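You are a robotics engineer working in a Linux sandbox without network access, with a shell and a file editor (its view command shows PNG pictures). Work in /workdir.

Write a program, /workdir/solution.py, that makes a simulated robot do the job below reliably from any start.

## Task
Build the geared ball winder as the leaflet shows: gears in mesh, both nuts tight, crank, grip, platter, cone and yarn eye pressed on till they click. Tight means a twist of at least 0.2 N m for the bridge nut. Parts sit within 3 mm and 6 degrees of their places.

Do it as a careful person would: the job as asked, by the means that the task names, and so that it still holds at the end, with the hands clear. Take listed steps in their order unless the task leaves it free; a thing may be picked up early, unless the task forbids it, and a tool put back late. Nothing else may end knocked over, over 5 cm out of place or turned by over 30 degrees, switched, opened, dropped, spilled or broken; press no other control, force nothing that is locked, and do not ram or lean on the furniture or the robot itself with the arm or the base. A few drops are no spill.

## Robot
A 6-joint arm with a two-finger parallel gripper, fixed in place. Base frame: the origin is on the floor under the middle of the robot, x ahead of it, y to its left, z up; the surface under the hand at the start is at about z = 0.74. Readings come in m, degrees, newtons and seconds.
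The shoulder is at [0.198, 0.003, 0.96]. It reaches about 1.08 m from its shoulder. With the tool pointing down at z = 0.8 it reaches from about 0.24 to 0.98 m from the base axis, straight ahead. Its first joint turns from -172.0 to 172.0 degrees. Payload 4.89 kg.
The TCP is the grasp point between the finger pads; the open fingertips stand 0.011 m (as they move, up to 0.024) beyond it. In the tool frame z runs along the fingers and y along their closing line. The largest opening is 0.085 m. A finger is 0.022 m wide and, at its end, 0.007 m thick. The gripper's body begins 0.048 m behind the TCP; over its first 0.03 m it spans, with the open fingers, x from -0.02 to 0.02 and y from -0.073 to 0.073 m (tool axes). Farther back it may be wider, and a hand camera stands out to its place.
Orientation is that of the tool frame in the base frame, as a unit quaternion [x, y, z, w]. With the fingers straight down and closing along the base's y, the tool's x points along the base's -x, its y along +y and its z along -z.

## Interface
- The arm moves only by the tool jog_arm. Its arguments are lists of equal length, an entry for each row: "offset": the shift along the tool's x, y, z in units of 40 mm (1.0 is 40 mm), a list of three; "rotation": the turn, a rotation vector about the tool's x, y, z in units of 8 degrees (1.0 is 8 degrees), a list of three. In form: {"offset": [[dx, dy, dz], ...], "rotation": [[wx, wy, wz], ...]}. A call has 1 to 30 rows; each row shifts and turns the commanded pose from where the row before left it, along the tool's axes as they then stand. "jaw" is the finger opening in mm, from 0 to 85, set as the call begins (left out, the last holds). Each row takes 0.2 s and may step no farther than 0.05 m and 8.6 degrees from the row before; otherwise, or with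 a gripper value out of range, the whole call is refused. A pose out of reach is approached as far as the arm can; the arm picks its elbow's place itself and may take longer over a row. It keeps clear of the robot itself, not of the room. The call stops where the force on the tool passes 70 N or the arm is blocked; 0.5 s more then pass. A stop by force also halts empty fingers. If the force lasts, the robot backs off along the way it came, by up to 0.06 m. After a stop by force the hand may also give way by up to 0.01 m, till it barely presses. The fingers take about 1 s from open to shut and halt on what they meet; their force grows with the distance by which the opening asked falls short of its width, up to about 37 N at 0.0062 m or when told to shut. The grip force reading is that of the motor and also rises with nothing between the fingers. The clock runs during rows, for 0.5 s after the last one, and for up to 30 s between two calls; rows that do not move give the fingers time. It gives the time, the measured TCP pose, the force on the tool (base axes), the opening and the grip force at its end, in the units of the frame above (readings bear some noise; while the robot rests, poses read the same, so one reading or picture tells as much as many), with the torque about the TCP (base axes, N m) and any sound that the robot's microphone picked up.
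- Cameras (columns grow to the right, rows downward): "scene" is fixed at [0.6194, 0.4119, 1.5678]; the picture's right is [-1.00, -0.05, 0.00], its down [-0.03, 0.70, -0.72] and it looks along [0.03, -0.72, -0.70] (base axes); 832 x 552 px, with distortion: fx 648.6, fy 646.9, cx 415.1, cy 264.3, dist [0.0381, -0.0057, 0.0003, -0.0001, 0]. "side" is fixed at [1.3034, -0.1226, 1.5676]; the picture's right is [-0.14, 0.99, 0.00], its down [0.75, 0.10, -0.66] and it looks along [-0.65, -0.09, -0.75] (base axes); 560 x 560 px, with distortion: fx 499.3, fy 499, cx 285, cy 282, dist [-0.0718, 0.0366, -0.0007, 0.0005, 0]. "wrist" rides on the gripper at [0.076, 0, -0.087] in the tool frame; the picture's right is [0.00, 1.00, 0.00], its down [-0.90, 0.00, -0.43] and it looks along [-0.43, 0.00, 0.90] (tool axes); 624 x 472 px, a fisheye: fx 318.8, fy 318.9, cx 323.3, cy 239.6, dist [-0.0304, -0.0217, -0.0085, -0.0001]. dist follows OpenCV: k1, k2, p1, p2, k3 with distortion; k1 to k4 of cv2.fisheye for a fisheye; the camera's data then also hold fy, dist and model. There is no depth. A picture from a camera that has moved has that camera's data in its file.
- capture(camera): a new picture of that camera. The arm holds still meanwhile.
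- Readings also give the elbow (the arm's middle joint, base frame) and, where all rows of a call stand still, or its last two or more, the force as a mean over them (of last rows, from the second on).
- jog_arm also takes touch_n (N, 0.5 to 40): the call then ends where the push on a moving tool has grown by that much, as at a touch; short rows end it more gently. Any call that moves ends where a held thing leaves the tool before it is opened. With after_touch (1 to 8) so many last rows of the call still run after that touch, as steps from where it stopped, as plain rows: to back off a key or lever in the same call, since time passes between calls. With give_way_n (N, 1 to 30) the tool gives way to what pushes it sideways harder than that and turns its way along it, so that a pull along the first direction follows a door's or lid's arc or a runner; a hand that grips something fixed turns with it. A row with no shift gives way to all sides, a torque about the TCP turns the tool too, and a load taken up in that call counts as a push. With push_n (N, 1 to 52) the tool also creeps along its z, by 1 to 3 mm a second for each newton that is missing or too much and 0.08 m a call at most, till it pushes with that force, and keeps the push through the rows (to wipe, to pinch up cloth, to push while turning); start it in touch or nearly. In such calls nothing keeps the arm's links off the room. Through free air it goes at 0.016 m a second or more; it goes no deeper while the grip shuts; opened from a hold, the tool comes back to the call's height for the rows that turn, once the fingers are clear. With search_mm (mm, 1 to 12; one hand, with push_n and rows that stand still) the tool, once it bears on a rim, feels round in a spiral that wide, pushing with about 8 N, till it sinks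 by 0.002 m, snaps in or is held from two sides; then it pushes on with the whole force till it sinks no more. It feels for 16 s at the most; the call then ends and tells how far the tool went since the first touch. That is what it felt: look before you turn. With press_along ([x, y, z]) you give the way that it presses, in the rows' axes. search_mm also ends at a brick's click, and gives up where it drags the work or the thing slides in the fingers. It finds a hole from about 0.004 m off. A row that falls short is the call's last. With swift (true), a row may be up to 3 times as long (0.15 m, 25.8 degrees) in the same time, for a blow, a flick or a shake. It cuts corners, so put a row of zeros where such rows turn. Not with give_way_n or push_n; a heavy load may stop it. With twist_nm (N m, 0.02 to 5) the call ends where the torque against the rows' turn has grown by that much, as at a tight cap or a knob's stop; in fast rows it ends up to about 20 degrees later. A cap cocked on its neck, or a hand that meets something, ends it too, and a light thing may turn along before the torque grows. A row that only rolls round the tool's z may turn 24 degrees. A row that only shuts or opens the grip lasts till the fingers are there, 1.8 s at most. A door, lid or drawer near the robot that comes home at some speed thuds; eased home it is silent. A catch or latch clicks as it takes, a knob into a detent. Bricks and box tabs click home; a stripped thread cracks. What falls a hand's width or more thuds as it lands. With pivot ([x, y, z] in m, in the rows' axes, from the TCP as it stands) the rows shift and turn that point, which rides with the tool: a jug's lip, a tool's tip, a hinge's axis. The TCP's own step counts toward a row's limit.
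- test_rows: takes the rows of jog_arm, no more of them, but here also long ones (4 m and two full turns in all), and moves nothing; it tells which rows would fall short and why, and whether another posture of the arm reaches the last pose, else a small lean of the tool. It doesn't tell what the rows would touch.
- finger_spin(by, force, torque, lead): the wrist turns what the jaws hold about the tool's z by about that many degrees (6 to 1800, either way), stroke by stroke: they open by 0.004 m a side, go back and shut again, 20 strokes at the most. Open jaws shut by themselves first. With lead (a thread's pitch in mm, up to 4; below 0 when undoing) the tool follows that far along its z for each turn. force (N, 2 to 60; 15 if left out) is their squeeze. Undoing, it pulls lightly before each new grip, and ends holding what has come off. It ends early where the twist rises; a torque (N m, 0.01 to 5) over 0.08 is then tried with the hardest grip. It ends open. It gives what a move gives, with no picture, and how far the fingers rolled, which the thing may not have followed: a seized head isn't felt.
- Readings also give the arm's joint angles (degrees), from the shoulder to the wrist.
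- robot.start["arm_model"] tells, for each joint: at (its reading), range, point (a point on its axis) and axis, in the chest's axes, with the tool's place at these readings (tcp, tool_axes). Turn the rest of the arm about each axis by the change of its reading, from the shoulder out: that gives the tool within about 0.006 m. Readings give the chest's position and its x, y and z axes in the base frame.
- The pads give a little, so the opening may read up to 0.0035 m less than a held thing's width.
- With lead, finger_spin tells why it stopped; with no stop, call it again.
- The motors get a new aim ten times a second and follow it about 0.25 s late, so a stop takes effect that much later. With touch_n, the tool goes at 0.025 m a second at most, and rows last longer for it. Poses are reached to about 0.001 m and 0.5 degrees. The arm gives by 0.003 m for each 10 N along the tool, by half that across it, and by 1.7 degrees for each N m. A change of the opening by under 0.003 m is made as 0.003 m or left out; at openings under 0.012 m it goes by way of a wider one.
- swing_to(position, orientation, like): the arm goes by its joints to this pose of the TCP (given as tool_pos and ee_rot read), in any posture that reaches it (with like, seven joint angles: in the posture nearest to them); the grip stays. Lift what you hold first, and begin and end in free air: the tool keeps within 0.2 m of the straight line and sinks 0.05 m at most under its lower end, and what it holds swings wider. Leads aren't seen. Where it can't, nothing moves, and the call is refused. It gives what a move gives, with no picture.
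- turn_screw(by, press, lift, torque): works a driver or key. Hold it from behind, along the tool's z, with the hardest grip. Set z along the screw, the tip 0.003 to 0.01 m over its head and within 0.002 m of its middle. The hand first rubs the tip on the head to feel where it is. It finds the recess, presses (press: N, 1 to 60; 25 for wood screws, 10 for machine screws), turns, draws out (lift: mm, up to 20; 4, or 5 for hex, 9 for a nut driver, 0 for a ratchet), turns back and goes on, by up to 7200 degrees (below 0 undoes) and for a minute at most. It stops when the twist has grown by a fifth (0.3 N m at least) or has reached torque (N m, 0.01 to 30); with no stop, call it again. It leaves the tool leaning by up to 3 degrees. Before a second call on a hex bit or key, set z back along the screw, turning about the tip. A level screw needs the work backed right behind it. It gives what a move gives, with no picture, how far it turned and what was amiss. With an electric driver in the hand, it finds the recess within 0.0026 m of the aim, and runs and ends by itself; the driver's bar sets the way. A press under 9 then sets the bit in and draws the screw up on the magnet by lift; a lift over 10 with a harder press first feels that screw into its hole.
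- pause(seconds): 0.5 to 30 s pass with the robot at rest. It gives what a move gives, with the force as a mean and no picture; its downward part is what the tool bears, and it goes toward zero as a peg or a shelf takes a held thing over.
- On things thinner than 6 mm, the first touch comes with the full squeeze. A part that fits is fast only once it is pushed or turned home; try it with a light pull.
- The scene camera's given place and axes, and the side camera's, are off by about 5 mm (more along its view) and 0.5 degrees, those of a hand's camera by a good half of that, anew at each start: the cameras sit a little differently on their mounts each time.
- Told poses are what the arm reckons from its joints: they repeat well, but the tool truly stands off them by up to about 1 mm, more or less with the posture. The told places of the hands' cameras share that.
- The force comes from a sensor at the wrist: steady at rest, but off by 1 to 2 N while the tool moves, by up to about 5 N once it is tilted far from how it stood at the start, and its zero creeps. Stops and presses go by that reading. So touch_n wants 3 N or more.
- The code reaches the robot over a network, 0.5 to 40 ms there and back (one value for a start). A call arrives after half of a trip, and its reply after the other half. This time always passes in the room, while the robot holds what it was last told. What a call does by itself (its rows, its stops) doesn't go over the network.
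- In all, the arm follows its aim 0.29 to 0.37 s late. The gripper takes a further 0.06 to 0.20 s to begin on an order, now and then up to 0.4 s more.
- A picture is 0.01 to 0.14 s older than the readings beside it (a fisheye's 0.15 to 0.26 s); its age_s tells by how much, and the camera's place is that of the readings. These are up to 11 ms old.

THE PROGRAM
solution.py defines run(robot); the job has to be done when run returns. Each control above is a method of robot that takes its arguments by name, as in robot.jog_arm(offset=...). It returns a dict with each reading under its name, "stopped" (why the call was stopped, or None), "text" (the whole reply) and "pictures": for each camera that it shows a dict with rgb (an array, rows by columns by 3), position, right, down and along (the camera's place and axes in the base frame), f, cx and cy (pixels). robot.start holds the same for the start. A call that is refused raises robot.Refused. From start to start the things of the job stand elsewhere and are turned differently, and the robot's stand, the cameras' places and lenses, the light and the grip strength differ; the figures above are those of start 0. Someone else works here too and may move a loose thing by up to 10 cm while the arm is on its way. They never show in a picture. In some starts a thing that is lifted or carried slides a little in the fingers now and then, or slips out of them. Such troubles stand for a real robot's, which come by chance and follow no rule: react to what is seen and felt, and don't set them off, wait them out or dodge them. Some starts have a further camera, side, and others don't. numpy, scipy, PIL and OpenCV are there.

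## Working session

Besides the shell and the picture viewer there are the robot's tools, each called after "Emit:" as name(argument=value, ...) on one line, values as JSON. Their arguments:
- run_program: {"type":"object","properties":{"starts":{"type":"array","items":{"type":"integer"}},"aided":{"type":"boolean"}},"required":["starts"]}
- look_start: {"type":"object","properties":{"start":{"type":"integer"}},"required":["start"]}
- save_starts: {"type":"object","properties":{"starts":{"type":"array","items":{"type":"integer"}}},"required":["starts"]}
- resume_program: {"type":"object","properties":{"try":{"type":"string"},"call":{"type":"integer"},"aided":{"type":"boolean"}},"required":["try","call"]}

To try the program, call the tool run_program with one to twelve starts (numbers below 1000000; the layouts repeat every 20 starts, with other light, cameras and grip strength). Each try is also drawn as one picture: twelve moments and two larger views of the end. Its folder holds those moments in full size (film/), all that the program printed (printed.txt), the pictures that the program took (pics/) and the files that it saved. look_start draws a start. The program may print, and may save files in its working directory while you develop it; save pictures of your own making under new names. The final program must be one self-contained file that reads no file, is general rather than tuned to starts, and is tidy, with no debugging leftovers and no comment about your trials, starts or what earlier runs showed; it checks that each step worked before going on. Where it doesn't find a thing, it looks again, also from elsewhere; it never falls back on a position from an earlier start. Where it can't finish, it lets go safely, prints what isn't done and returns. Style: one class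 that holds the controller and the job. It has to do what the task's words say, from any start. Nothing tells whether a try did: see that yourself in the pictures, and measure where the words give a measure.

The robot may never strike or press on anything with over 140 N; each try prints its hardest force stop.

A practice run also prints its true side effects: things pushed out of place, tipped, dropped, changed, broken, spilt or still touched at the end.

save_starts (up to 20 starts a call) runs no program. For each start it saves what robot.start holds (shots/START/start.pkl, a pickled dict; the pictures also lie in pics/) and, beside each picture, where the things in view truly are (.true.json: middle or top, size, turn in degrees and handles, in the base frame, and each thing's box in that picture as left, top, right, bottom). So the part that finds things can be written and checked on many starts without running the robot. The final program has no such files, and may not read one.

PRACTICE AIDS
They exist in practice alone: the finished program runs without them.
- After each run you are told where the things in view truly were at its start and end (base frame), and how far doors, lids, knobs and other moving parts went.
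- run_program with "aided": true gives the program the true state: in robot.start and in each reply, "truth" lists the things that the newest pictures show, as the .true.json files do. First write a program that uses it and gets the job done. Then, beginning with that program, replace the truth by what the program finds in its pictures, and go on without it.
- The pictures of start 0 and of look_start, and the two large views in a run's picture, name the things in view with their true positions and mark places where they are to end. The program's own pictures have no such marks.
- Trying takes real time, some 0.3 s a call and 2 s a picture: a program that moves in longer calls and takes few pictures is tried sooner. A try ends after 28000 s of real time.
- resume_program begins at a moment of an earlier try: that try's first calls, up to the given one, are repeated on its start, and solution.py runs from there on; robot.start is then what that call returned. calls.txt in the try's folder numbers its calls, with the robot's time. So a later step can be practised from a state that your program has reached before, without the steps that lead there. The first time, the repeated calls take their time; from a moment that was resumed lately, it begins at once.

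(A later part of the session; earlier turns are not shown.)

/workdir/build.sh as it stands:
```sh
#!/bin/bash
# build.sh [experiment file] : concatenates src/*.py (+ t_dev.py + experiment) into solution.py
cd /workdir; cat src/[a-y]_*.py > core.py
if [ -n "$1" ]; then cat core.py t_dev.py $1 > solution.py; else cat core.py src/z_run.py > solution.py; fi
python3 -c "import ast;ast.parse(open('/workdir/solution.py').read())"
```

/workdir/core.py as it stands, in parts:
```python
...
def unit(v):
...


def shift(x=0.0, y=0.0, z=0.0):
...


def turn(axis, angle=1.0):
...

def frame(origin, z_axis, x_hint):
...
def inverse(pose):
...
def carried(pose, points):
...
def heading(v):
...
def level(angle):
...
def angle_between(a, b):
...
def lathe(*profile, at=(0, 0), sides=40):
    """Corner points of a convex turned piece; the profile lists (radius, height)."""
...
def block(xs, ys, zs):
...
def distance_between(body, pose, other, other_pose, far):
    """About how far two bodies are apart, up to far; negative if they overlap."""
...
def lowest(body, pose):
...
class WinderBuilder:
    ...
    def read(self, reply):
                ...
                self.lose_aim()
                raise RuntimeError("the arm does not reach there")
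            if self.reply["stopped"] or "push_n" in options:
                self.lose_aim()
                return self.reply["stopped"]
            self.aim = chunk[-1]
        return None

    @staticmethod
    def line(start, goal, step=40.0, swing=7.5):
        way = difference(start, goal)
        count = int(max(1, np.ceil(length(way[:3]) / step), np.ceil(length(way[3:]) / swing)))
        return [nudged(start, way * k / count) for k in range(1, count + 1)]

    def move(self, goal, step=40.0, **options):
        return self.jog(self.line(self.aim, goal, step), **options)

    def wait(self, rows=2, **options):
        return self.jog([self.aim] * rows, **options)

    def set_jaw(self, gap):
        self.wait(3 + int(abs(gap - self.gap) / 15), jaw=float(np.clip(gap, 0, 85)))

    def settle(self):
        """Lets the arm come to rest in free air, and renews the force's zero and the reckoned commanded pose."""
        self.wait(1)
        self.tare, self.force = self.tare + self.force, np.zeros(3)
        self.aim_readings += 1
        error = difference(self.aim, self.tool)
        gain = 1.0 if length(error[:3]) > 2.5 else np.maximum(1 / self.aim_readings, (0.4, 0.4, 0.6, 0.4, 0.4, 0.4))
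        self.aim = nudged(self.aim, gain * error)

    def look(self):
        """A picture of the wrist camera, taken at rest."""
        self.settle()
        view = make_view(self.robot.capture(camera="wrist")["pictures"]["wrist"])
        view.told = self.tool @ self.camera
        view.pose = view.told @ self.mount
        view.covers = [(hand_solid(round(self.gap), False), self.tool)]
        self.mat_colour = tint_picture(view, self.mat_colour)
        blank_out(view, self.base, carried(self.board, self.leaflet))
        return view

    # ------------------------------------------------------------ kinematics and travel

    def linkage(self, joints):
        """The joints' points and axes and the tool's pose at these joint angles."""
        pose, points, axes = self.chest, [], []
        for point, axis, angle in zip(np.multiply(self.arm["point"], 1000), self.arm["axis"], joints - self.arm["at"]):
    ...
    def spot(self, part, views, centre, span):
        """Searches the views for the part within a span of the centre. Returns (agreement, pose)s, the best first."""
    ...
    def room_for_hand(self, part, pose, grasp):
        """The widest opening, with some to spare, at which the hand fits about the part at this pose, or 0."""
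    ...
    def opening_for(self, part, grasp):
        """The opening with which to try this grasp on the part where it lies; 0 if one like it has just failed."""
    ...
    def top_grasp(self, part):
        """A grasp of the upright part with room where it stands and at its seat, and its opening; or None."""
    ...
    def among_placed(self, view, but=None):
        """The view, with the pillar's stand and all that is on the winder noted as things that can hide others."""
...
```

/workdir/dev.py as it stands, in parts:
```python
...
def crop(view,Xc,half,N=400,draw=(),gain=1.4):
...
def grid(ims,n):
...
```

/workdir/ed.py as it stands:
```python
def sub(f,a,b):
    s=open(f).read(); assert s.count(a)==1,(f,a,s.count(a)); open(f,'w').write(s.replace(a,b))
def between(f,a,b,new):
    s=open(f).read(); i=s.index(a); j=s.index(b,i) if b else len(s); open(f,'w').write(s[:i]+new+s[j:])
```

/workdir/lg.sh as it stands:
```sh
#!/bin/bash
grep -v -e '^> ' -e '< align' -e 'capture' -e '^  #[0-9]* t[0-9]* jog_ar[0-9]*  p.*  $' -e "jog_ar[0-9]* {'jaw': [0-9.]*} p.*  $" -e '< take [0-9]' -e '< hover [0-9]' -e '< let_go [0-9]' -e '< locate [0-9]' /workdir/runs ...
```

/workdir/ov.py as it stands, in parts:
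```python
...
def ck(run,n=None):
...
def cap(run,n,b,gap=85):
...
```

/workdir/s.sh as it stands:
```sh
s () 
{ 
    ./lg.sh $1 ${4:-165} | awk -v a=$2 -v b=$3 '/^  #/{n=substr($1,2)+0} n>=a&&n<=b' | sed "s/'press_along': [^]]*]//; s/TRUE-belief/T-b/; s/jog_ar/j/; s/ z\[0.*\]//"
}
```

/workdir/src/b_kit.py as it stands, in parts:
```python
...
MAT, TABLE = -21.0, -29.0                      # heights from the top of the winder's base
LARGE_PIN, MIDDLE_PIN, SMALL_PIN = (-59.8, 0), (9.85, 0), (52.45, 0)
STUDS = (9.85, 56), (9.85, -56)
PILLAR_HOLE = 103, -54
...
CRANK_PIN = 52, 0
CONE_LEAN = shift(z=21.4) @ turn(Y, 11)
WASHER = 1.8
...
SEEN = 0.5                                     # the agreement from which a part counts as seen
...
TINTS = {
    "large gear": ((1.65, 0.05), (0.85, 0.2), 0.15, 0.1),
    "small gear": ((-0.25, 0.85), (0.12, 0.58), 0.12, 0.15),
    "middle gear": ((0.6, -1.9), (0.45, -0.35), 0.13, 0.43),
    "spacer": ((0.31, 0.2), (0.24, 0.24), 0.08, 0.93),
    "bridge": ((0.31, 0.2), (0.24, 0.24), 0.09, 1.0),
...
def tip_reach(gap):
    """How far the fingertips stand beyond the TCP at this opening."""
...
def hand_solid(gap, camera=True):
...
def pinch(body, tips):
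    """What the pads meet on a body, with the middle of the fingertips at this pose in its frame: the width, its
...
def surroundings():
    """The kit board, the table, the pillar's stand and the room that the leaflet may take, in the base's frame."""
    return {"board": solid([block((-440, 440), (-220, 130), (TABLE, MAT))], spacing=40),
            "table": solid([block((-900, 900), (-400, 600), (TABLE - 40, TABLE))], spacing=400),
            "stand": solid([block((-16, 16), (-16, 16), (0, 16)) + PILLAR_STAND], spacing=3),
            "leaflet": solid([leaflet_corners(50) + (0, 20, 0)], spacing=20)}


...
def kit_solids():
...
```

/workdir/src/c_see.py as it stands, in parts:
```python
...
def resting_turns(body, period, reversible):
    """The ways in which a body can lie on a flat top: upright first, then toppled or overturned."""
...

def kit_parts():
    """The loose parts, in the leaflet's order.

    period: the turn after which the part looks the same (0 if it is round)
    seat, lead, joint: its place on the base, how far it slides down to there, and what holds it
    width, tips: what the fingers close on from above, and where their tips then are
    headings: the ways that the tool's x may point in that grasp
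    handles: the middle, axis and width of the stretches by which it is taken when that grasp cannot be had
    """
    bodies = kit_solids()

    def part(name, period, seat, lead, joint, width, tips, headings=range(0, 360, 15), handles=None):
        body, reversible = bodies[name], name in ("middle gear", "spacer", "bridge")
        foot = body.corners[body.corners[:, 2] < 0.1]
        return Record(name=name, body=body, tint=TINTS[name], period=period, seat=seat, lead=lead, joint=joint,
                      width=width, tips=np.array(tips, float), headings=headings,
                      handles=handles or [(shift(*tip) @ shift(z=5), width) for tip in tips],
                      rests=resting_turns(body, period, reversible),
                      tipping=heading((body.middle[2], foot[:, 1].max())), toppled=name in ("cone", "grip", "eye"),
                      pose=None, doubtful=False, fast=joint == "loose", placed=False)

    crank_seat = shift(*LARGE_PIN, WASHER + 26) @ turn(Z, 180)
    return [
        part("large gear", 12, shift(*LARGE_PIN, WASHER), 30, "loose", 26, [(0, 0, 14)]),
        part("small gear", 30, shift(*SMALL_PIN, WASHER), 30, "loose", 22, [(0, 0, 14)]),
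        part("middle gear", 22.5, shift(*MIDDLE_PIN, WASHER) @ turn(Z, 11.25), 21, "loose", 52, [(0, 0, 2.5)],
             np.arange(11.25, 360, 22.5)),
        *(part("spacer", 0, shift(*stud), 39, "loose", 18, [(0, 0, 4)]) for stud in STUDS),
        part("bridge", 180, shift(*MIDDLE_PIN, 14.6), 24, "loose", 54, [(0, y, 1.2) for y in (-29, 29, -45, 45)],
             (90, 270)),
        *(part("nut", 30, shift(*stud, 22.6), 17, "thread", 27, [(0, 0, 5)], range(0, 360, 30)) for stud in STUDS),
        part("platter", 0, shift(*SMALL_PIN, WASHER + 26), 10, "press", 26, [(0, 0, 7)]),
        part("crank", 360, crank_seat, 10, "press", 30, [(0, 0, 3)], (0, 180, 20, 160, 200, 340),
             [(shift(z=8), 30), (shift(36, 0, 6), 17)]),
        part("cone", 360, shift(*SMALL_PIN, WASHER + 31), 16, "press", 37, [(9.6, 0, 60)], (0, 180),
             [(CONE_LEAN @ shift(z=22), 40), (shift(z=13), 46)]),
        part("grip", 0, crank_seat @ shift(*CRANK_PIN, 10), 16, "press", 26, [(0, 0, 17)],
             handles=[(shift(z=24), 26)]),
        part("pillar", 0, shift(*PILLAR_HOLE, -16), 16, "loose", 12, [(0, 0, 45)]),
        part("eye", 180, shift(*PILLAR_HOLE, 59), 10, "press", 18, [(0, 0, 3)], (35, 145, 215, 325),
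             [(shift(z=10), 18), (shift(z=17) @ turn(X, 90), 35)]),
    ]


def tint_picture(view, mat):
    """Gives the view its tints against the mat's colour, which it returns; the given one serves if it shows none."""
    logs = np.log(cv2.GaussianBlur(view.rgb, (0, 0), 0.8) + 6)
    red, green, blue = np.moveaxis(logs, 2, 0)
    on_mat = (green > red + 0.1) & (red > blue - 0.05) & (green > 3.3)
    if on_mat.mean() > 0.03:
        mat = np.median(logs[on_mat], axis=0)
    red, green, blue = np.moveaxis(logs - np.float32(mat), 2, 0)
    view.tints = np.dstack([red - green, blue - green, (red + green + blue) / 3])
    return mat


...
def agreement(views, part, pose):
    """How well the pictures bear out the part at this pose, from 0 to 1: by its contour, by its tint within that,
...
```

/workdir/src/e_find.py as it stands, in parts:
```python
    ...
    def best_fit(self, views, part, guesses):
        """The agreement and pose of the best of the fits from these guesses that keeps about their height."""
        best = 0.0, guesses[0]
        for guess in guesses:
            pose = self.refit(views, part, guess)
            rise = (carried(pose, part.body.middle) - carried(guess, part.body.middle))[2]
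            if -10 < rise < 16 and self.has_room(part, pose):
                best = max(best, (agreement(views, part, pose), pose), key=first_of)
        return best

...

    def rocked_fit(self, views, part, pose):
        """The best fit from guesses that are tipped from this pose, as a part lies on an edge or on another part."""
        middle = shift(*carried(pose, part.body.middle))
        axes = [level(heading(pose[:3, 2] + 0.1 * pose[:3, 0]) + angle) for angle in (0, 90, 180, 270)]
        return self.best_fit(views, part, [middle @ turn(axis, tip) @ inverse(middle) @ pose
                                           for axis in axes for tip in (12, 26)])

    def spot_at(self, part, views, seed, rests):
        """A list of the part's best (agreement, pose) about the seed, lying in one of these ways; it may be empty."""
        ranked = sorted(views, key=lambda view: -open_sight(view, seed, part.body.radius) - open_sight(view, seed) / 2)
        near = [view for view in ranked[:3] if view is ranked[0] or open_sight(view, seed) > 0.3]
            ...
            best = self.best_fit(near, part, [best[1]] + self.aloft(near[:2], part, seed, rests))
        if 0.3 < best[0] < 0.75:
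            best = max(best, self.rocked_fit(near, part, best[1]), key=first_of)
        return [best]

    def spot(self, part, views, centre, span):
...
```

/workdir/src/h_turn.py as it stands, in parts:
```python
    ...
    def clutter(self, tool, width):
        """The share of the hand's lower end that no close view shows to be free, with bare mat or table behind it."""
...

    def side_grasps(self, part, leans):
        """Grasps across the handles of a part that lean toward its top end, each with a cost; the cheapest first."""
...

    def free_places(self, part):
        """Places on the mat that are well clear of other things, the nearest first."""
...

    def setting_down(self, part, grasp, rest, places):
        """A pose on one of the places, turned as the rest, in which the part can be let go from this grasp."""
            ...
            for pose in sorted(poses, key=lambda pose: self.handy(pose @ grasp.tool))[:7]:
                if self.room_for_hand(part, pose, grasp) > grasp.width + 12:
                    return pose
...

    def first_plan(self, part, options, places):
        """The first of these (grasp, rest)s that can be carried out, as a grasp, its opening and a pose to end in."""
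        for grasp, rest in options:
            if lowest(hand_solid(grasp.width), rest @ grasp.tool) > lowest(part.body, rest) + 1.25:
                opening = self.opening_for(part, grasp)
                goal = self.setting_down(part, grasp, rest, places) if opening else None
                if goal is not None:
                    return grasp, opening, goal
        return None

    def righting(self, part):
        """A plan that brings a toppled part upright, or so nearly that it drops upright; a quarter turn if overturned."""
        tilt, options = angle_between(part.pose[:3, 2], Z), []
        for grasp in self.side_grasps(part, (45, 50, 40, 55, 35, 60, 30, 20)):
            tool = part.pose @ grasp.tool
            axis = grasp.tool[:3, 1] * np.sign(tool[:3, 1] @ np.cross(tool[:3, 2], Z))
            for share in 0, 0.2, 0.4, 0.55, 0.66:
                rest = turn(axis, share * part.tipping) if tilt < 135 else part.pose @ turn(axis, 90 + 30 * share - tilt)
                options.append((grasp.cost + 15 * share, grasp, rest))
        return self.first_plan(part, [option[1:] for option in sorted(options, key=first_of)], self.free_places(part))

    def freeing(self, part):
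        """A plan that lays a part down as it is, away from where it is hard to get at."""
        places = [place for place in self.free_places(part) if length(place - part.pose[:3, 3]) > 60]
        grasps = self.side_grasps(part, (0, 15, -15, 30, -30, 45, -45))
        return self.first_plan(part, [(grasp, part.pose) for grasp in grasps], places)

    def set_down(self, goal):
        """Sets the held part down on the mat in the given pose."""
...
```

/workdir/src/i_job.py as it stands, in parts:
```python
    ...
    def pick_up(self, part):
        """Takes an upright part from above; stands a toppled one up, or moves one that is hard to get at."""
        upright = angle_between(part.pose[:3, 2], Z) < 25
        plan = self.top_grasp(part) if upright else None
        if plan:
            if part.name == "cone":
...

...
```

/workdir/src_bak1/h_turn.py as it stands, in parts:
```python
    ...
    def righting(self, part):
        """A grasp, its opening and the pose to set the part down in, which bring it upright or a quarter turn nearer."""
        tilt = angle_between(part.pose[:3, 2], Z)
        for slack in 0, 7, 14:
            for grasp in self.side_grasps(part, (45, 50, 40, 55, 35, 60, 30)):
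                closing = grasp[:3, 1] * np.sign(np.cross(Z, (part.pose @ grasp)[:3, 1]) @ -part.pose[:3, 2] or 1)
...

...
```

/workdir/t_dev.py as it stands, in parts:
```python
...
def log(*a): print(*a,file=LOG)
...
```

Emit:
run_program(starts=[1,2,4], aided=true)

```text
start 1: the program ran to its end; ended at 1391 s after 678 calls; force stops 0; side effects: none; picture: runs/027_start1/film.png
truly, at the start (base frame, m): large gear middle [0.826, -0.131, 0.766], turned -35.0 degrees; middle gear middle [0.628, -0.008, 0.754], turned 129.0 degrees; small gear middle [0.729, 0.011, 0.766], turned 175.0 degrees; gear bridge middle [0.887, -0.003, 0.76], turned -135.0 degrees; bridge spacer middle [0.514, -0.194, 0.755], turned -100.0 degrees; bridge spacer middle [0.583, -0.041, 0.755], turned 71.0 degrees; guide pillar middle [0.371, -0.576, 0.792], turned -135.0 degrees; bridge nut middle [0.52, -0.128, 0.756], turned 169.0 degrees; bridge nut middle [0.685, -0.111, 0.756], turned -56.0 degrees; winder crank middle [0.375, -0.316, 0.761], turned -67.0 degrees; crank grip middle [0.383, -0.467, 0.76], turned -91.0 degrees; cone platter middle [0.499, -0.442, 0.758], turned -135.0 degrees; winding cone middle [0.292, -0.486, 0.769], turned -30.0 degrees; yarn eye middle [0.305, -0.346, 0.756], turned -146.0 degrees; cream napkin middle [0.343, -0.755, 0.762], its own corners [[0.451, -0.764, 0.741], [0.337, -0.822, 0.741], [0.273, -0.848, 0.741], [0.36, -0.696, 0.785]], 24% lying open
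truly, at the end (base frame, m): large gear middle [0.65, -0.205, 0.789], turned -41.0 degrees; middle gear middle [0.602, -0.254, 0.777], turned 13.0 degrees; small gear middle [0.572, -0.285, 0.789], turned 164.0 degrees; gear bridge middle [0.602, -0.254, 0.787], turned -135.0 degrees; bridge spacer middle [0.64, -0.294, 0.776], turned 6.0 degrees; bridge spacer middle [0.561, -0.214, 0.776], turned 73.0 degrees; guide pillar middle [0.372, -0.576, 0.792], turned -135.0 degrees; bridge nut middle [0.641, -0.294, 0.799], turned -167.0 degrees; bridge nut middle [0.562, -0.215, 0.799], turned -135.0 degrees; winder crank middle [0.496, -0.233, 0.771], turned -88.0 degrees; crank grip middle [0.383, -0.467, 0.76], turned -91.0 degrees; cone platter middle [0.572, -0.285, 0.808], turned -124.0 degrees; winding cone middle [0.292, -0.486, 0.769], turned -30.0 degrees; yarn eye middle [0.305, -0.346, 0.756], turned -146.0 degrees; ball winder base middle [0.608, -0.247, 0.777], turned -135.0 degrees; ball winder kit board middle [0.576, -0.215, 0.753], turned -135.0 degrees
s not fitted: {trouble}")
RuntimeError: the crank is not fitted: there is no room to take the crank

start 2: the program ran to its end; ended at 295 s after 213 calls; force stops 0; side effects: none; picture: runs/027_start2/film.png
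truly, at the start (base frame, m): large gear middle [0.82, -0.321, 0.766], turned 146.0 degrees; middle gear middle [0.67, -0.26, 0.754], turned -158.0 degrees; small gear middle [0.775, -0.126, 0.766], turned 21.0 degrees; gear bridge middle [0.888, -0.215, 0.76], turned -135.0 degrees; bridge spacer middle [0.639, -0.583, 0.755], turned -66.0 degrees; bridge spacer middle [0.59, -0.261, 0.755], turned -132.0 degrees; guide pillar middle [0.372, -0.788, 0.792], turned -135.0 degrees; bridge nut middle [0.523, -0.356, 0.756], turned 1.0 degrees; bridge nut middle [0.439, -0.445, 0.756], turned -135.0 degrees; winder crank middle [0.353, -0.531, 0.761], turned -68.0 degrees; crank grip middle [0.479, -0.634, 0.76], turned 0.0 degrees; cone platter middle [0.248, -0.61, 0.758], turned 137.0 degrees; winding cone middle [0.388, -0.617, 0.77], turned 69.0 degrees; yarn eye middle [0.476, -0.752, 0.756], turned 137.0 degrees
truly, at the end (base frame, m): large gear middle [0.722, -0.373, 0.78], turned 141.0 degrees; middle gear middle [0.67, -0.26, 0.754], turned -158.0 degrees; small gear middle [0.775, -0.126, 0.766], turned 21.0 degrees; gear bridge middle [0.888, -0.215, 0.76], turned -135.0 degrees; bridge spacer middle [0.639, -0.583, 0.755], turned -66.0 degrees; bridge spacer middle [0.59, -0.261, 0.755], turned -132.0 degrees; guide pillar middle [0.372, -0.788, 0.792], turned -135.0 degrees; bridge nut middle [0.523, -0.356, 0.756], turned 1.0 degrees; bridge nut middle [0.439, -0.445, 0.756], turned -135.0 degrees; winder crank middle [0.353, -0.531, 0.761], turned -68.0 degrees; crank grip middle [0.479, -0.634, 0.76], turned 0.0 degrees; cone platter middle [0.248, -0.61, 0.758], turned 137.0 degrees; winding cone middle [0.388, -0.617, 0.77], turned 69.0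 degrees; yarn eye middle [0.476, -0.752, 0.756], turned 137.0 degrees; ball winder base middle [0.608, -0.459, 0.777], turned -135.0 degrees; ball winder kit board middle [0.576, -0.428, 0.753], turned -135.0 degrees
ed: {trouble}")
RuntimeError: the large gear is not fitted: there is no room to take the large gear

start 4: the program ran to its end; ended at 733 s after 427 calls; force stops 0; side effects: none; picture: runs/027_start4/film.png
truly, at the start (base frame, m): large gear middle [0.81, -0.13, 0.766], turned -135.0 degrees; middle gear middle [0.678, -0.024, 0.754], turned 81.0 degrees; small gear middle [0.73, 0.033, 0.766], turned 54.0 degrees; gear bridge middle [0.887, -0.003, 0.76], turned -135.0 degrees; bridge spacer middle [0.652, -0.353, 0.755], turned -117.0 degrees; bridge spacer middle [0.583, -0.114, 0.755], turned 50.0 degrees; guide pillar middle [0.371, -0.576, 0.792], turned -135.0 degrees; bridge nut middle [0.723, -0.279, 0.756], turned 24.0 degrees; bridge nut middle [0.459, -0.191, 0.756], turned 105.0 degrees; winder crank middle [0.326, -0.338, 0.761], turned 60.0 degrees; crank grip middle [0.321, -0.458, 0.76], turned -110.0 degrees; cone platter middle [0.463, -0.432, 0.758], turned 16.0 degrees; winding cone middle [0.263, -0.409, 0.77], turned 56.0 degrees; yarn eye middle [0.402, -0.346, 0.756], turned -179.0 degrees; cream napkin middle [0.343, -0.755, 0.762], its own corners [[0.451, -0.764, 0.741], [0.337, -0.822, 0.741], [0.273, -0.848, 0.741], [0.36, -0.696, 0.785]], 24% lying open
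truly, at the end (base frame, m): large gear middle [0.651, -0.205, 0.789], turned -147.0 degrees; middle gear middle [0.601, -0.254, 0.777], turned 169.0 degrees; small gear middle [0.571, -0.284, 0.789], turned 15.0 degrees; gear bridge middle [0.714, -0.158, 0.764], turned -135.0 degrees; bridge spacer middle [0.561, -0.214, 0.776], turned -107.0 degrees; bridge spacer middle [0.64, -0.294, 0.776], turned 17.0 degrees; guide pillar middle [0.371, -0.576, 0.792], turned -135.0 degrees; bridge nut middle [0.723, -0.279, 0.756], turned 24.0 degrees; bridge nut middle [0.459, -0.191, 0.756], turned 105.0 degrees; winder crank middle [0.326, -0.338, 0.761], turned 60.0 degrees; crank grip middle [0.321, -0.458, 0.76], turned -110.0 degrees; cone platter middle [0.463, -0.432, 0.758], turned 16.0 degrees; winding cone middle [0.263, -0.409, 0.77], turned 56.0 degrees; yarn eye middle [0.402, -0.346, 0.756], turned -179.0 degrees; ball winder base middle [0.608, -0.247, 0.777], turned -135.0 degrees; ball winder kit board middle [0.576, -0.215, 0.753], turned -135.0 degrees
not fitted: {trouble}")
RuntimeError: the bridge is not fitted: there is no room to take the bridge
```

```bash
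cd /workdir && ./dr.sh 027_start1 027_start2 027_start4
```

```text
=== 027_start1
ok  large gear #96 sc0.68 at -144,34,-8 tilt 16/17 err 0,0,1 F1 f0 r0 
ok  middle gear #161 sc0.75 at -94,-83,-7 tilt 31/32 err 0,0,0 F2 f0 r1 
ok  spacer #234 sc0.79 at 24,-58,-2 tilt 5/0 err 1,0,2 F1 f0 r0 
ok  spacer #279 sc0.91 at -32,-91,-21 tilt 0/0 err 0,0,0 F1 f0 r0 
ok  bridge #324 sc0.38 at -156,31,5 tilt 92/11 err 7,0,-8 F3 f1 r2 
ok  nut #399 sc0.84 at -11,-65,22 tilt 0/0 err 0,0,1 F1 f0 r0 
ok  nut #462 sc0.74 at -60,-102,-22 tilt 10/0 err -1,-1,2 F2 f1 r0 
FAIL crank #561 sc0.75 at 72,-69,19 tilt 113/113 err 0,0,0 F11 f11 r22 the crank is not fitted: there is 
=== 027_start2
FAIL large gear #96 sc0.74 at -139,19,5 tilt 161/19 err 5,6,22 F11 f11 r22 the large gear is not fitted: ther
=== 027_start4
ok  large gear #96 sc0.74 at -162,38,-10 tilt 13/13 err 0,0,0 F1 f0 r0 
ok  middle gear #161 sc0.78 at -96,-63,0 tilt 0/0 err 0,0,0 F1 f0 r0 
ok  spacer #206 sc0.94 at -14,9,14 tilt 0/0 err 0,0,0 F1 f0 r0 
ok  spacer #265 sc0.85 at 83,62,0 tilt 0/0 err -1,0,0 F1 f0 r0 
FAIL bridge #310 sc0.62 at -137,12,-5 tilt 36/28 err -1,-2,-3 F11 f11 r22 the bridge is not fitted: there is
```

```bash
cd /workdir && export OMP_NUM_THREADS=1 && python3 - <<'E'
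exec(open('/workdir/ed.py').read())
sub('src/b_kit.py','(-220, 130), (TABLE, MAT))]','(-220, 130), (TABLE - 40, MAT))]')
between('src/c_see.py','def kit_parts','def tint_picture','''def kit_parts():
    """The loose parts, in the leaflet's order.

    period: the turn after which the part looks the same (0 if it is round)
    seat, lead, joint: its place on the base, how far it slides down to there, and what holds it
    width, tips: what the fingers close on from above, and where their tips then are
    headings: the ways that the tool's x may point in that grasp
    rounds: the middle, axis and width of round stretches, by which it is taken when that grasp cannot be had
    flats: the same for pairs of faces, with the axis through both
    """
    bodies = kit_solids()

    def part(name, period, seat, lead, joint, width, tips, headings=range(0, 360, 15), rounds=None, flats=()):
        body = bodies[name]
        foot = body.corners[body.corners[:, 2] < 0.1]
        return Record(name=name, body=body, tint=TINTS[name], period=period, seat=seat, lead=lead, joint=joint,
                      width=width, tips=np.array(tips, float), headings=headings, flats=flats,
                      rounds=[(np.add(tips[0], 5 * Z), Z, width)] if rounds is None else rounds,
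                      rests=resting_turns(body, period, name in ("middle gear", "spacer", "bridge")),
                      tipping=heading((body.middle[2], foot[:, 1].max())), toppled=name in ("cone", "grip", "eye"),
                      pose=None, doubtful=False, fast=joint == "loose", placed=False)

    def rim(radius, thickness):
        return [(point, Z, thickness) for point in lathe((radius, thickness / 2), sides=8)]

    crank_seat = shift(*LARGE_PIN, WASHER + 26) @ turn(Z, 180)
    return [
        part("large gear", 12, shift(*LARGE_PIN, WASHER), 30, "loose", 26, [(0, 0, 14)], flats=rim(36, 12)),
        part("small gear", 30, shift(*SMALL_PIN, WASHER), 30, "loose", 22, [(0, 0, 14)], flats=[(18 * Z, Z, 36)]),
        part("middle gear", 22.5, shift(*MIDDLE_PIN, WASHER) @ turn(Z, 11.25), 21, "loose", 52, [(0, 0, 2.5)],
             np.arange(11.25, 360, 22.5), flats=rim(15, 12)),
        *(part("spacer", 0, shift(*stud), 39, "loose", 18, [(0, 0, 4)], flats=[(7 * Z, Z, 15)]) for stud in STUDS),
        part("bridge", 180, shift(*MIDDLE_PIN, 14.6), 24, "loose", 54, [(0, y, 1.2) for y in (-29, 29, -45, 45)],
             (90, 270), [], [((0, y, 4), X, 54) for y in (-45, 0, 45)]
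             + [(point, Z, 8) for point in block((-17, 17), (-55, 0, 55), (4,))]),
        *(part("nut", 30, shift(*stud, 22.6), 17, "thread", 27, [(0, 0, 5)], range(0, 360, 30), flats=[(8 * Z, Z, 16)])
          for stud in STUDS),
        part("platter", 0, shift(*SMALL_PIN, WASHER + 26), 10, "press", 26, [(0, 0, 7)], flats=rim(30, 5)),
        part("crank", 360, crank_seat, 10, "press", 30, [(0, 0, 3)], (0, 180, 20, 160, 200, 340),
             flats=[((36, 0, 6), Y, 17), ((23, 0, 5), X, 76), (8 * Z, Z, 16), ((32, 0, 5), Z, 10)]),
        part("cone", 360, shift(*SMALL_PIN, WASHER + 31), 16, "press", 37, [(9.6, 0, 60)], (0, 180),
             [(carried(CONE_LEAN, 22 * Z), CONE_LEAN[:3, 2], 40), (13 * Z, Z, 46)]),
        part("grip", 0, crank_seat @ shift(*CRANK_PIN, 10), 16, "press", 26, [(0, 0, 17)],
             rounds=[(24 * Z, Z, 26)], flats=[(19 * Z, Z, 38)]),
        part("pillar", 0, shift(*PILLAR_HOLE, -16), 16, "loose", 12, [(0, 0, 45)],
             rounds=[(height * Z, Z, 12) for height in (50, 65, 25)]),
        part("eye", 180, shift(*PILLAR_HOLE, 59), 10, "press", 18, [(0, 0, 3)], (35, 145, 215, 325),
             [(10 * Z, Z, 18)], [(17 * Z, Z, 34)]),
    ]


''')
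between('src/h_turn.py','    def side_grasps','    def free_places','''    @staticmethod
    def handles(part):
        """Where the fingers may close on a part as it lies: the middle, the closing line and the width."""
        for middle, axis, width in part.rounds:
            axis = part.pose[:3, :3] @ axis
            for across in [np.cross(axis, Z)] if abs(axis[2]) < 0.97 else map(level, range(0, 360, 30)):
                yield carried(part.pose, middle), unit(across), width
        for (middle, axis, width), sign in itertools.product(part.flats, (1, -1)):
            across = sign * part.pose[:3, :3] @ axis
            if abs(across[2]) < 0.9:
                yield carried(part.pose, middle), across, width

    def side_grasps(self, part, leans):
        """Grasps on the handles of a part that lean toward its top end, each with a cost; the cheapest first."""
        into, grasps = inverse(part.pose), []
        for (centre, across, width), lean in itertools.product(self.handles(part), leans):
            steepest = frame(centre, across * across[2] - Z, np.cross(Z, across))
            floor = self.floor(centre) + 1.3 + (width / 2 + 10) * abs(across[2])
            for offset in np.arange(-7.5, 7.6, 1.5):
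                middle = steepest @ turn(Y, -lean) @ shift(offset)
                deepest = min(10.0, (middle[2, 3] - 11 * abs(middle[2, 0]) - floor) / -middle[2, 2])
                for depth in np.arange(deepest, 1.5, -2.5):
                    met, aside, hold = pinch(part.body, into @ middle @ shift(z=depth))
                    if width - 4 < met < width + 0.8 and hold > 2.4:
                        for side in 0, 180:
                            tool = middle @ shift(0, aside, depth - tip_reach(met)) @ turn(Z, side)
                            cost = 40 / min(hold, 8) + 0.3 * abs(offset) + 0.15 * abs(lean - leans[0])
                            cost += 6 * max(0, -tool[2, 0]) + 6 * abs(across[2]) + 40 * self.clutter(tool, round(met))
                            cost += 3 * (abs(across @ part.pose[:3, 2]) > 0.9)
                            grasps.append(Record(tool=into @ tool, width=round(met), cost=cost))
        return sorted(grasps, key=lambda grasp: grasp.cost)

''')
between('src/h_turn.py','    def first_plan','    def freeing','''    def first_plan(self, part, options, places):
        """The first of these (grasp, rest)s that can be carried out, as a grasp, its opening and a pose to end in."""
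        openings = {}
        for grasp, rest in options:
            if lowest(hand_solid(grasp.width), rest @ grasp.tool) < lowest(part.body, rest) + 1.25:
                continue
            if id(grasp) not in openings:
                clear = distance_between(hand_solid(grasp.width + 4), grasp.tool, part.body, np.eye(4), 1.0) > 0
                openings[id(grasp)] = clear and self.opening_for(part, grasp)
            goal = self.setting_down(part, grasp, rest, places) if openings[id(grasp)] else None
            if goal is not None:
                return grasp, openings[id(grasp)], goal
        return None

    def righting(self, part):
        """A plan that brings a toppled part upright, or so nearly that it drops upright; else, if it is overturned,
        one that gives it a quarter turn."""
        tilt, options = angle_between(part.pose[:3, 2], Z), []
        for grasp in self.side_grasps(part, (45, 50, 40, 55, 35, 60, 30, 20, 0)):
            approach, up = grasp.tool[:3, 2], part.pose[2, :3]
            for share in 0, 0.2, 0.4, 0.55, 0.66:
                options.append((grasp.cost + 15 * share, grasp, turn(unit(np.cross(Z, approach)), share * part.tipping)))
                if tilt > 135 and angle_between(approach, -up) > 15:
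                    on_side = part.pose @ turn(unit(np.cross(up, approach)), tilt - 90 - 30 * share)
                    options.append((grasp.cost + 15 * share + 30, grasp, on_side))
        return self.first_plan(part, [option[1:] for option in sorted(options, key=first_of)], self.free_places(part))

''')
sub('src/i_job.py','''        upright = angle_between(part.pose[:3, 2], Z) < 25
        plan = self.top_grasp(part) if upright else None
''','''        tilt = angle_between(part.pose[:3, 2], Z)
        plan, upright = self.top_grasp(part) if tilt < 55 else None, tilt < 25
''')
between('src/e_find.py','    def rocked_fit','    def spot_at','''    def rocked_fit(self, views, part, best):
        """Betters a middling (agreement, pose) by guesses tipped from it, as a part lies on an edge or another part."""
        for tips in (12, 26), (7,), (4,):
            score, pose = best
            if not 0.3 < score < 0.75:
                break
            middle = shift(*carried(pose, part.body.middle))
            axes = [level(heading(pose[:3, 2] + 0.1 * pose[:3, 0]) + angle) for angle in (0, 90, 180, 270)]
            guesses = [middle @ turn(axis, tip) @ inverse(middle) @ pose for axis in axes for tip in tips]
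            best = max(best, self.best_fit(views, part, guesses), key=first_of)
            if best[0] < SEEN - 0.1:
                break
        return best

''')
sub('src/e_find.py','''        if 0.3 < best[0] < 0.75:
            best = max(best, self.rocked_fit(near, part, best[1]), key=first_of)
        return [best]
''','''        return [self.rocked_fit(near, part, best)]
''')
sub('src/e_find.py','''                best = max(best, (agreement(views, part, pose), pose), key=first_of)
''','''                unlikely = part.tipping > 60 and pose[2, 2] < 0.4
                best = max(best, (agreement(views, part, pose) * (0.85 if unlikely else 1), pose), key=first_of)
''')
E
./build.sh x8.py; python3 d5.py | grep -v "^cone\|^eye tip 28 lies 98"; python3 d16.py 2>&1 | tail -4
```

```text
large gear tip 69 lies 149 8.8s w12 o19 cost 13.1 leans 69 62 cam 0.4 end tilt 28 hold 10.9
large gear tip 69 lies 180 1.1s None
small gear tip 48 lies 121 0.2s w22 o38 cost 13.2 leans 40 71 cam -0.6 end tilt 10 hold 5.9
small gear tip 48 lies 180 0.8s None
middle gear tip 77 lies 90 6.7s w53 o69 cost 5.0 leans 45 30 cam 0.7 end tilt 15 hold 9.7
spacer tip 51 lies 90 0.6s w18 o34 cost 7.3 leans 50 30 cam 0.8 end tilt 10 hold 7.1
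bridge tip 87 lies 90 3.3s w8 o24 cost 8.0 leans 45 73 cam 0.7 end tilt 17 hold 10.9
nut tip 41 lies 90 1.2s w27 o43 cost 5.9 leans 45 45 cam 0.7 end tilt 0 hold 8.2
nut tip 41 lies 180 1.1s w26 o42 cost 8.0 leans 45 39 cam 0.7 end tilt 96 hold 6.5
platter tip 75 lies 180 0.3s None
crank tip 49 lies 180 6.4s w30 o46 cost 5.0 leans 45 45 cam 0.7 end tilt 90 hold 10.7
crank tip 49 lies 107 1.4s w16 o32 cost 9.8 leans 47 63 cam 0.7 end tilt 27 hold 10.6
crank tip 49 lies 136 158.2s w10 o17 cost 13.2 leans 61 63 cam 0.5 end tilt 27 hold 10.6
crank tip 49 lies 136 167.5s w10 o17 cost 13.2 leans 61 63 cam 0.5 end tilt 27 hold 10.6
crank tip 49 lies 107 2.5s w16 o32 cost 9.8 leans 47 63 cam 0.7 end tilt 27 hold 10.6
grip tip 27 lies 83 1.2s w26 o42 cost 5.0 leans 45 38 cam 0.7 end tilt 0 hold 10.2
grip tip 27 lies 180 7.0s w26 o42 cost 6.9 leans 55 35 cam 0.8 end tilt 90 hold 7.5
pillar tip 8 lies 90 0.6s w12 o28 cost 10.6 leans 45 45 cam 0.7 end tilt 0 hold 4.5
eye tip 28 lies 88 0.9s w18 o34 cost 8.7 leans 60 28 cam 0.9 end tilt 0 hold 7.1
eye tip 28 lies 111 0.5s w19 o35 cost 7.8 leans 45 48 cam 0.7 end tilt 18 hold 5.4
  File "/workdir/d16.py", line 7, in <module>
    h=p.pose@p.handles[1][0]; print((inverse(b.board)@h).round(2))
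             ^^^^^^^^^
AttributeError: 'types.SimpleNamespace' object has no attribute 'handles'
```

```bash
cd /workdir && export OMP_NUM_THREADS=1 && python3 - <<'E'
exec(open('/workdir/ed.py').read())
sub('src/c_see.py',"in (50, 65, 25)]","in (50, 65)]")
sub('src/h_turn.py','''            if lowest(hand_solid(grasp.width), rest @ grasp.tool) < lowest(part.body, rest) + 1.25:
                continue
''','''            tool, floor = rest @ grasp.tool, lowest(part.body, rest)
            if (angle_between(tool[:3, 2], -Z) > 72 or lowest(hand_solid(grasp.width), tool) < floor + 1.25
                    or lowest(hand_solid(min(85, grasp.width + 16)), tool) < floor + 0.1):
                continue
''')
sub('src/h_turn.py',"if self.room_for_hand(part, pose, grasp) > grasp.width + 12:","if self.room_for_hand(part, pose, grasp) >= min(85, grasp.width + 16):")
E
./build.sh x8.py; python3 d5.py crank large bridge
```

```text
large gear tip 69 lies 149 8.9s w12 o19 cost 13.1 leans 69 62 cam 0.4 end tilt 28 hold 10.9
large gear tip 69 lies 180 1.1s None
bridge tip 87 lies 90 3.7s w8 o24 cost 8.0 leans 45 55 cam 0.7 end tilt 35 hold 10.6
crank tip 49 lies 180 7.8s w30 o46 cost 5.0 leans 45 45 cam 0.7 end tilt 90 hold 10.7
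crank tip 49 lies 107 1.8s w16 o32 cost 9.8 leans 47 63 cam 0.7 end tilt 27 hold 10.6
crank tip 49 lies 136 2.1s w76 o85 cost 8.2 leans 60 49 cam 0.9 end tilt 27 hold 8.4
crank tip 49 lies 136 2.1s w76 o85 cost 8.2 leans 60 49 cam 0.9 end tilt 27 hold 8.4
crank tip 49 lies 107 1.6s w16 o32 cost 9.8 leans 47 63 cam 0.7 end tilt 27 hold 10.6
```

Emit:
run_program(starts=[1,2,4], aided=true)

```text
start 1: the program ran to its end; ended at 942 s after 480 calls; force stops 0; side effects: none; picture: runs/028_start1/film.png
truly, at the start (base frame, m): large gear middle [0.826, -0.131, 0.766], turned -35.0 degrees; middle gear middle [0.628, -0.008, 0.754], turned 129.0 degrees; small gear middle [0.729, 0.011, 0.766], turned 175.0 degrees; gear bridge middle [0.887, -0.003, 0.76], turned -135.0 degrees; bridge spacer middle [0.514, -0.194, 0.755], turned -100.0 degrees; bridge spacer middle [0.583, -0.041, 0.755], turned 71.0 degrees; guide pillar middle [0.371, -0.576, 0.792], turned -135.0 degrees; bridge nut middle [0.52, -0.128, 0.756], turned 169.0 degrees; bridge nut middle [0.685, -0.111, 0.756], turned -56.0 degrees; winder crank middle [0.375, -0.316, 0.761], turned -67.0 degrees; crank grip middle [0.383, -0.467, 0.76], turned -91.0 degrees; cone platter middle [0.499, -0.442, 0.758], turned -135.0 degrees; winding cone middle [0.292, -0.486, 0.769], turned -30.0 degrees; yarn eye middle [0.305, -0.346, 0.756], turned -146.0 degrees; cream napkin middle [0.343, -0.755, 0.762], its own corners [[0.451, -0.764, 0.741], [0.337, -0.822, 0.741], [0.273, -0.848, 0.741], [0.36, -0.696, 0.785]], 24% lying open
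truly, at the end (base frame, m): large gear middle [0.65, -0.205, 0.789], turned -39.0 degrees; middle gear middle [0.601, -0.255, 0.777], turned -146.0 degrees; small gear middle [0.571, -0.285, 0.789], turned 164.0 degrees; gear bridge middle [0.602, -0.254, 0.788], turned -135.0 degrees; bridge spacer middle [0.641, -0.293, 0.776], turned -172.0 degrees; bridge spacer middle [0.561, -0.214, 0.776], turned 58.0 degrees; guide pillar middle [0.371, -0.576, 0.792], turned -135.0 degrees; bridge nut middle [0.519, -0.161, 0.761], turned 60.0 degrees; bridge nut middle [0.685, -0.11, 0.756], turned -55.0 degrees; winder crank middle [0.375, -0.316, 0.761], turned -67.0 degrees; crank grip middle [0.383, -0.467, 0.76], turned -91.0 degrees; cone platter middle [0.499, -0.442, 0.758], turned -135.0 degrees; winding cone middle [0.292, -0.486, 0.769], turned -30.0 degrees; yarn eye middle [0.305, -0.346, 0.756], turned -146.0 degrees; ball winder base middle [0.608, -0.247, 0.777], turned -135.0 degrees; ball winder kit board middle [0.576, -0.215, 0.753], turned -135.0 degrees
e} is not fitted: {trouble}")
RuntimeError: the nut is not fitted: there is no room to take the nut

start 2: the program ran to its end; ended at 2025 s after 1202 calls; force stops 0; side effects: none; picture: runs/028_start2/film.png
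truly, at the start (base frame, m): large gear middle [0.82, -0.321, 0.766], turned 146.0 degrees; middle gear middle [0.67, -0.26, 0.754], turned -158.0 degrees; small gear middle [0.775, -0.126, 0.766], turned 21.0 degrees; gear bridge middle [0.888, -0.215, 0.76], turned -135.0 degrees; bridge spacer middle [0.639, -0.583, 0.755], turned -66.0 degrees; bridge spacer middle [0.59, -0.261, 0.755], turned -132.0 degrees; guide pillar middle [0.372, -0.788, 0.792], turned -135.0 degrees; bridge nut middle [0.523, -0.356, 0.756], turned 1.0 degrees; bridge nut middle [0.439, -0.445, 0.756], turned -135.0 degrees; winder crank middle [0.353, -0.531, 0.761], turned -68.0 degrees; crank grip middle [0.479, -0.634, 0.76], turned 0.0 degrees; cone platter middle [0.248, -0.61, 0.758], turned 137.0 degrees; winding cone middle [0.388, -0.617, 0.77], turned 69.0 degrees; yarn eye middle [0.476, -0.752, 0.756], turned 137.0 degrees
truly, at the end (base frame, m): large gear middle [0.651, -0.418, 0.789], turned 141.0 degrees; middle gear middle [0.602, -0.466, 0.777], turned -100.0 degrees; small gear middle [0.572, -0.497, 0.789], turned -18.0 degrees; gear bridge middle [0.602, -0.466, 0.787], turned -135.0 degrees; bridge spacer middle [0.562, -0.427, 0.776], turned 83.0 degrees; bridge spacer middle [0.642, -0.506, 0.776], turned 143.0 degrees; guide pillar middle [0.427, -0.656, 0.79], turned -119.0 degrees; bridge nut middle [0.562, -0.427, 0.799], turned -48.0 degrees; bridge nut middle [0.641, -0.506, 0.799], turned -171.0 degrees; winder crank middle [0.667, -0.401, 0.81], turned -135.0 degrees; crank grip middle [0.688, -0.381, 0.827], turned -11.0 degrees; cone platter middle [0.572, -0.497, 0.808], turned 152.0 degrees; winding cone middle [0.57, -0.499, 0.846], turned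 -129.0 degrees; yarn eye middle [0.476, -0.752, 0.756], turned 137.0 degrees; cream napkin middle [0.344, -0.968, 0.762], its own corners [[0.451, -0.976, 0.741], [0.337, -1.034, 0.741], [0.273, -1.06, 0.741], [0.361, -0.908, 0.785]], 24% lying open; ball winder leaflet middle [0.774, -0.65, 0.873], turned -135.0 degrees
ocate
    raise LookupError(f"the {part.name} was not found")
LookupError: the pillar was not found

start 4: the program ran to its end; ended at 585 s after 413 calls; force stops 0; side effects: none; picture: runs/028_start4/film.png
truly, at the start (base frame, m): large gear middle [0.81, -0.13, 0.766], turned -135.0 degrees; middle gear middle [0.678, -0.024, 0.754], turned 81.0 degrees; small gear middle [0.73, 0.033, 0.766], turned 54.0 degrees; gear bridge middle [0.887, -0.003, 0.76], turned -135.0 degrees; bridge spacer middle [0.652, -0.353, 0.755], turned -117.0 degrees; bridge spacer middle [0.583, -0.114, 0.755], turned 50.0 degrees; guide pillar middle [0.371, -0.576, 0.792], turned -135.0 degrees; bridge nut middle [0.723, -0.279, 0.756], turned 24.0 degrees; bridge nut middle [0.459, -0.191, 0.756], turned 105.0 degrees; winder crank middle [0.326, -0.338, 0.761], turned 60.0 degrees; crank grip middle [0.321, -0.458, 0.76], turned -110.0 degrees; cone platter middle [0.463, -0.432, 0.758], turned 16.0 degrees; winding cone middle [0.263, -0.409, 0.77], turned 56.0 degrees; yarn eye middle [0.402, -0.346, 0.756], turned -179.0 degrees; cream napkin middle [0.343, -0.755, 0.762], its own corners [[0.451, -0.764, 0.741], [0.337, -0.822, 0.741], [0.273, -0.848, 0.741], [0.36, -0.696, 0.785]], 24% lying open
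truly, at the end (base frame, m): large gear middle [0.65, -0.205, 0.789], turned -146.0 degrees; middle gear middle [0.601, -0.254, 0.777], turned 168.0 degrees; small gear middle [0.571, -0.284, 0.789], turned 15.0 degrees; gear bridge middle [0.711, -0.16, 0.765], turned -135.0 degrees; bridge spacer middle [0.562, -0.214, 0.776], turned -153.0 degrees; bridge spacer middle [0.641, -0.294, 0.776], turned 34.0 degrees; guide pillar middle [0.371, -0.576, 0.792], turned -135.0 degrees; bridge nut middle [0.723, -0.279, 0.756], turned 24.0 degrees; bridge nut middle [0.459, -0.191, 0.756], turned 105.0 degrees; winder crank middle [0.326, -0.338, 0.761], turned 60.0 degrees; crank grip middle [0.321, -0.458, 0.76], turned -110.0 degrees; cone platter middle [0.463, -0.432, 0.758], turned 16.0 degrees; winding cone middle [0.263, -0.409, 0.77], turned 56.0 degrees; yarn eye middle [0.402, -0.346, 0.756], turned -179.0 degrees; ball winder base middle [0.608, -0.247, 0.777], turned -135.0 degrees; ball winder kit board middle [0.576, -0.215, 0.753], turned -135.0 degrees
not fitted: {trouble}")
RuntimeError: the bridge is not fitted: there is no room to take the bridge
```

```bash
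cd /workdir; ./dr.sh 028_start1 028_start2 028_start4
```

```text
=== 028_start1
ok  large gear #96 sc0.69 at -133,29,-5 tilt 20/20 err 0,0,1 F1 f0 r0 
ok  middle gear #161 sc0.77 at -99,-83,-7 tilt 31/31 err 0,0,1 F1 f0 r0 
ok  spacer #208 sc0.79 at 24,-57,0 tilt 0/0 err 0,0,0 F1 f0 r0 
ok  spacer #253 sc0.89 at -52,-104,-23 tilt 0/0 err 0,-1,2 F1 f0 r0 
ok  bridge #298 sc0.88 at -135,34,-4 tilt 14/14 err 1,0,1 F1 f0 r0 
FAIL nut #343 sc0.53 at -10,-98,-6 tilt 176/180 err 0,-1,2 F11 f10 r1 the nut is not fitted: there is no
=== 028_start2
ok  large gear #96 sc0.67 at -146,23,-8 tilt 16/16 err -1,0,-1 F1 f0 r0 
ok  small gear #141 sc0.66 at -68,-35,14 tilt 0/0 err -1,0,-1 F1 f0 r0 
ok  middle gear #200 sc0.81 at -85,-92,-10 tilt 25/25 err -1,0,0 F2 f0 r0 the middle gear slipped out of the
ok  spacer #269 sc0.92 at -26,3,15 tilt 0/0 err -1,0,-1 F1 f0 r0 
ok  spacer #314 sc0.88 at 33,8,13 tilt 0/0 err -1,0,0 F2 f1 r0 
ok  nut #461 sc0.71 at 76,90,-18 tilt 13/0 err -155,123,-4 F3 f1 r0 the nut is not where it was') ['0.
ok  platter #569 sc0.76 at 225,-79,-11 tilt 15/17 err 0,0,0 F1 f0 r0 
ok  crank #618 sc0.65 at 28,-31,31 tilt 16/16 err 0,0,1 F2 f1 r0 
ok  cone #740 sc0.92 at 165,9,5 tilt 97/97 err 0,-1,-1 F2 f0 r1 
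ok  grip #871 sc0.89 at 3,-127,-12 tilt 82/83 err -2,0,0 F2 f0 r1 
FAIL pillar #959 sc0.51 at 147,121,-3 tilt 78/0 err -187,-41,15 F11 f1 r2 the pillar is not where it was') [|the pillar was not found') []
=== 028_start4
ok  large gear #96 sc0.74 at -156,35,-10 tilt 14/14 err -1,-1,1 F1 f0 r0 
ok  middle gear #161 sc0.76 at -94,-64,0 tilt 0/0 err 0,0,0 F1 f0 r0 
ok  spacer #206 sc0.98 at -15,7,14 tilt 0/0 err 0,-1,0 F1 f0 r0 
ok  spacer #251 sc0.73 at 31,51,0 tilt 0/0 err 0,-1,0 F1 f0 r0 
FAIL bridge #296 sc0.55 at -132,11,-7 tilt 31/31 err 0,0,0 F11 f11 r22 the bridge is not fitted: there is
```

```bash
cd /workdir && export OMP_NUM_THREADS=1 && . s.sh; s 028_start1 343 420 | grep "^<" | cut -c1-170 | head -16; cat > d21.py <<'E'
"""d21.py run part: replays the last confirm and shows it"""
exec(open('/workdir/ov.py').read())
run=sys.argv[1]; L=open(f'runs/{run}/log.txt').read(); m=list(re.finditer(r'< confirm \d+s True [\d.]+ \[(.*?)\]',L))[int(sys.argv[3]) if sys.argv[3:] else -1]
cs=[int(x) for x in re.findall(r'#(\d+) capture',L[:m.start()])][-2:]; b=ck(run,cs[0]); p=next(q for q in b.parts if q.name.startswith(sys.argv[2]) and not q.placed); p.toppled=True
V=b.close_ups=[b.among_placed(cap(run,n,b)) for n in cs]; c=carried(b.base,[float(x) for x in m.group(1).split()])
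s,p.pose=b.spot(p,V,c,(90,90))[0]; print(cs,round(s,2),(inverse(b.base)@p.pose).round(2))
ims=[crop(v,carried(p.pose,p.body.middle),p.body.radius+35,330,o) for o in ([],[(p.body,p.pose)]) for v in V]
cv2.imwrite(f'v/{sys.argv[2]}.png',grid(ims,4))
E
python3 d21.py 028_start1 nut; python3 d21.py 028_start4 bridge; python3 -c "
import cv2,numpy as np; cv2.imwrite('v/a.png',np.vstack([cv2.imread('v/nut.png'),cv2.imread('v/bridge.png')]))"
```

```text
< close_on 5s  sup 0.57
< check_hand 0s in_hand [-1.18  0.03 14.64] axis[-0.63 -0.01  0.78] x102.2 sup 0.44 T-b [-0.6  0.9  2. ] tilt180 yaw59 
< check_hand 0s in_hand [-1.04 -0.12 14.53] axis[-0.63  0.    0.78] x101.5 sup 0.48 T-b [-0.6  0.4  0.9] tilt104 yaw-126 
< spot 3s 0.83 0.28 0.25 0.06 [-150.62  -42.93  -20.97] tilt0.0 yaw139.4 
< confirm 7s True 0.75 [-150.62  -42.93  -20.97] tilt0.0 yaw139.4 T-b [ 1.2 -0.   0.3] tilt0 yaw80 
< top_grasp 0s None 
< freeing 114s None 
< recover 5s  
< spot 2s 0.03 0.01 0.00 0.00 [-253.72 -141.41   -7.45] tilt88.2 yaw165.3 
< confirm 6s True 0.65 [-150.89  -42.29  -20.97] tilt0.0 yaw138.9 T-b [0.5 0.2 0.3] tilt0 yaw80 
< top_grasp 0s None 
< freeing 115s None 
< recover 6s  
< spot 3s 0.04 0.01 0.00 0.00 [-254.09 -141.37   -7.41] tilt88.4 yaw112.5 
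< confirm 7s True 0.64 [-150.65  -42.45  -20.97] tilt0.0 yaw140.3 T-b [0.8 0.3 0.3] tilt0 yaw80 
< top_grasp 0s None 
[471, 475] 0.1 [[  -0.01   -0.25    0.97 -219.92]
 [   0.02    0.97    0.25   55.05]
 [  -1.      0.02   -0.     -7.22]
 [   0.      0.      0.      1.  ]]
[404, 408] 0.75 [[  -0.86   -0.     -0.5  -131.99]
 [   0.     -1.     -0.     11.04]
 [  -0.5    -0.      0.86   -7.29]
 [   0.      0.      0.      1.  ]]
```

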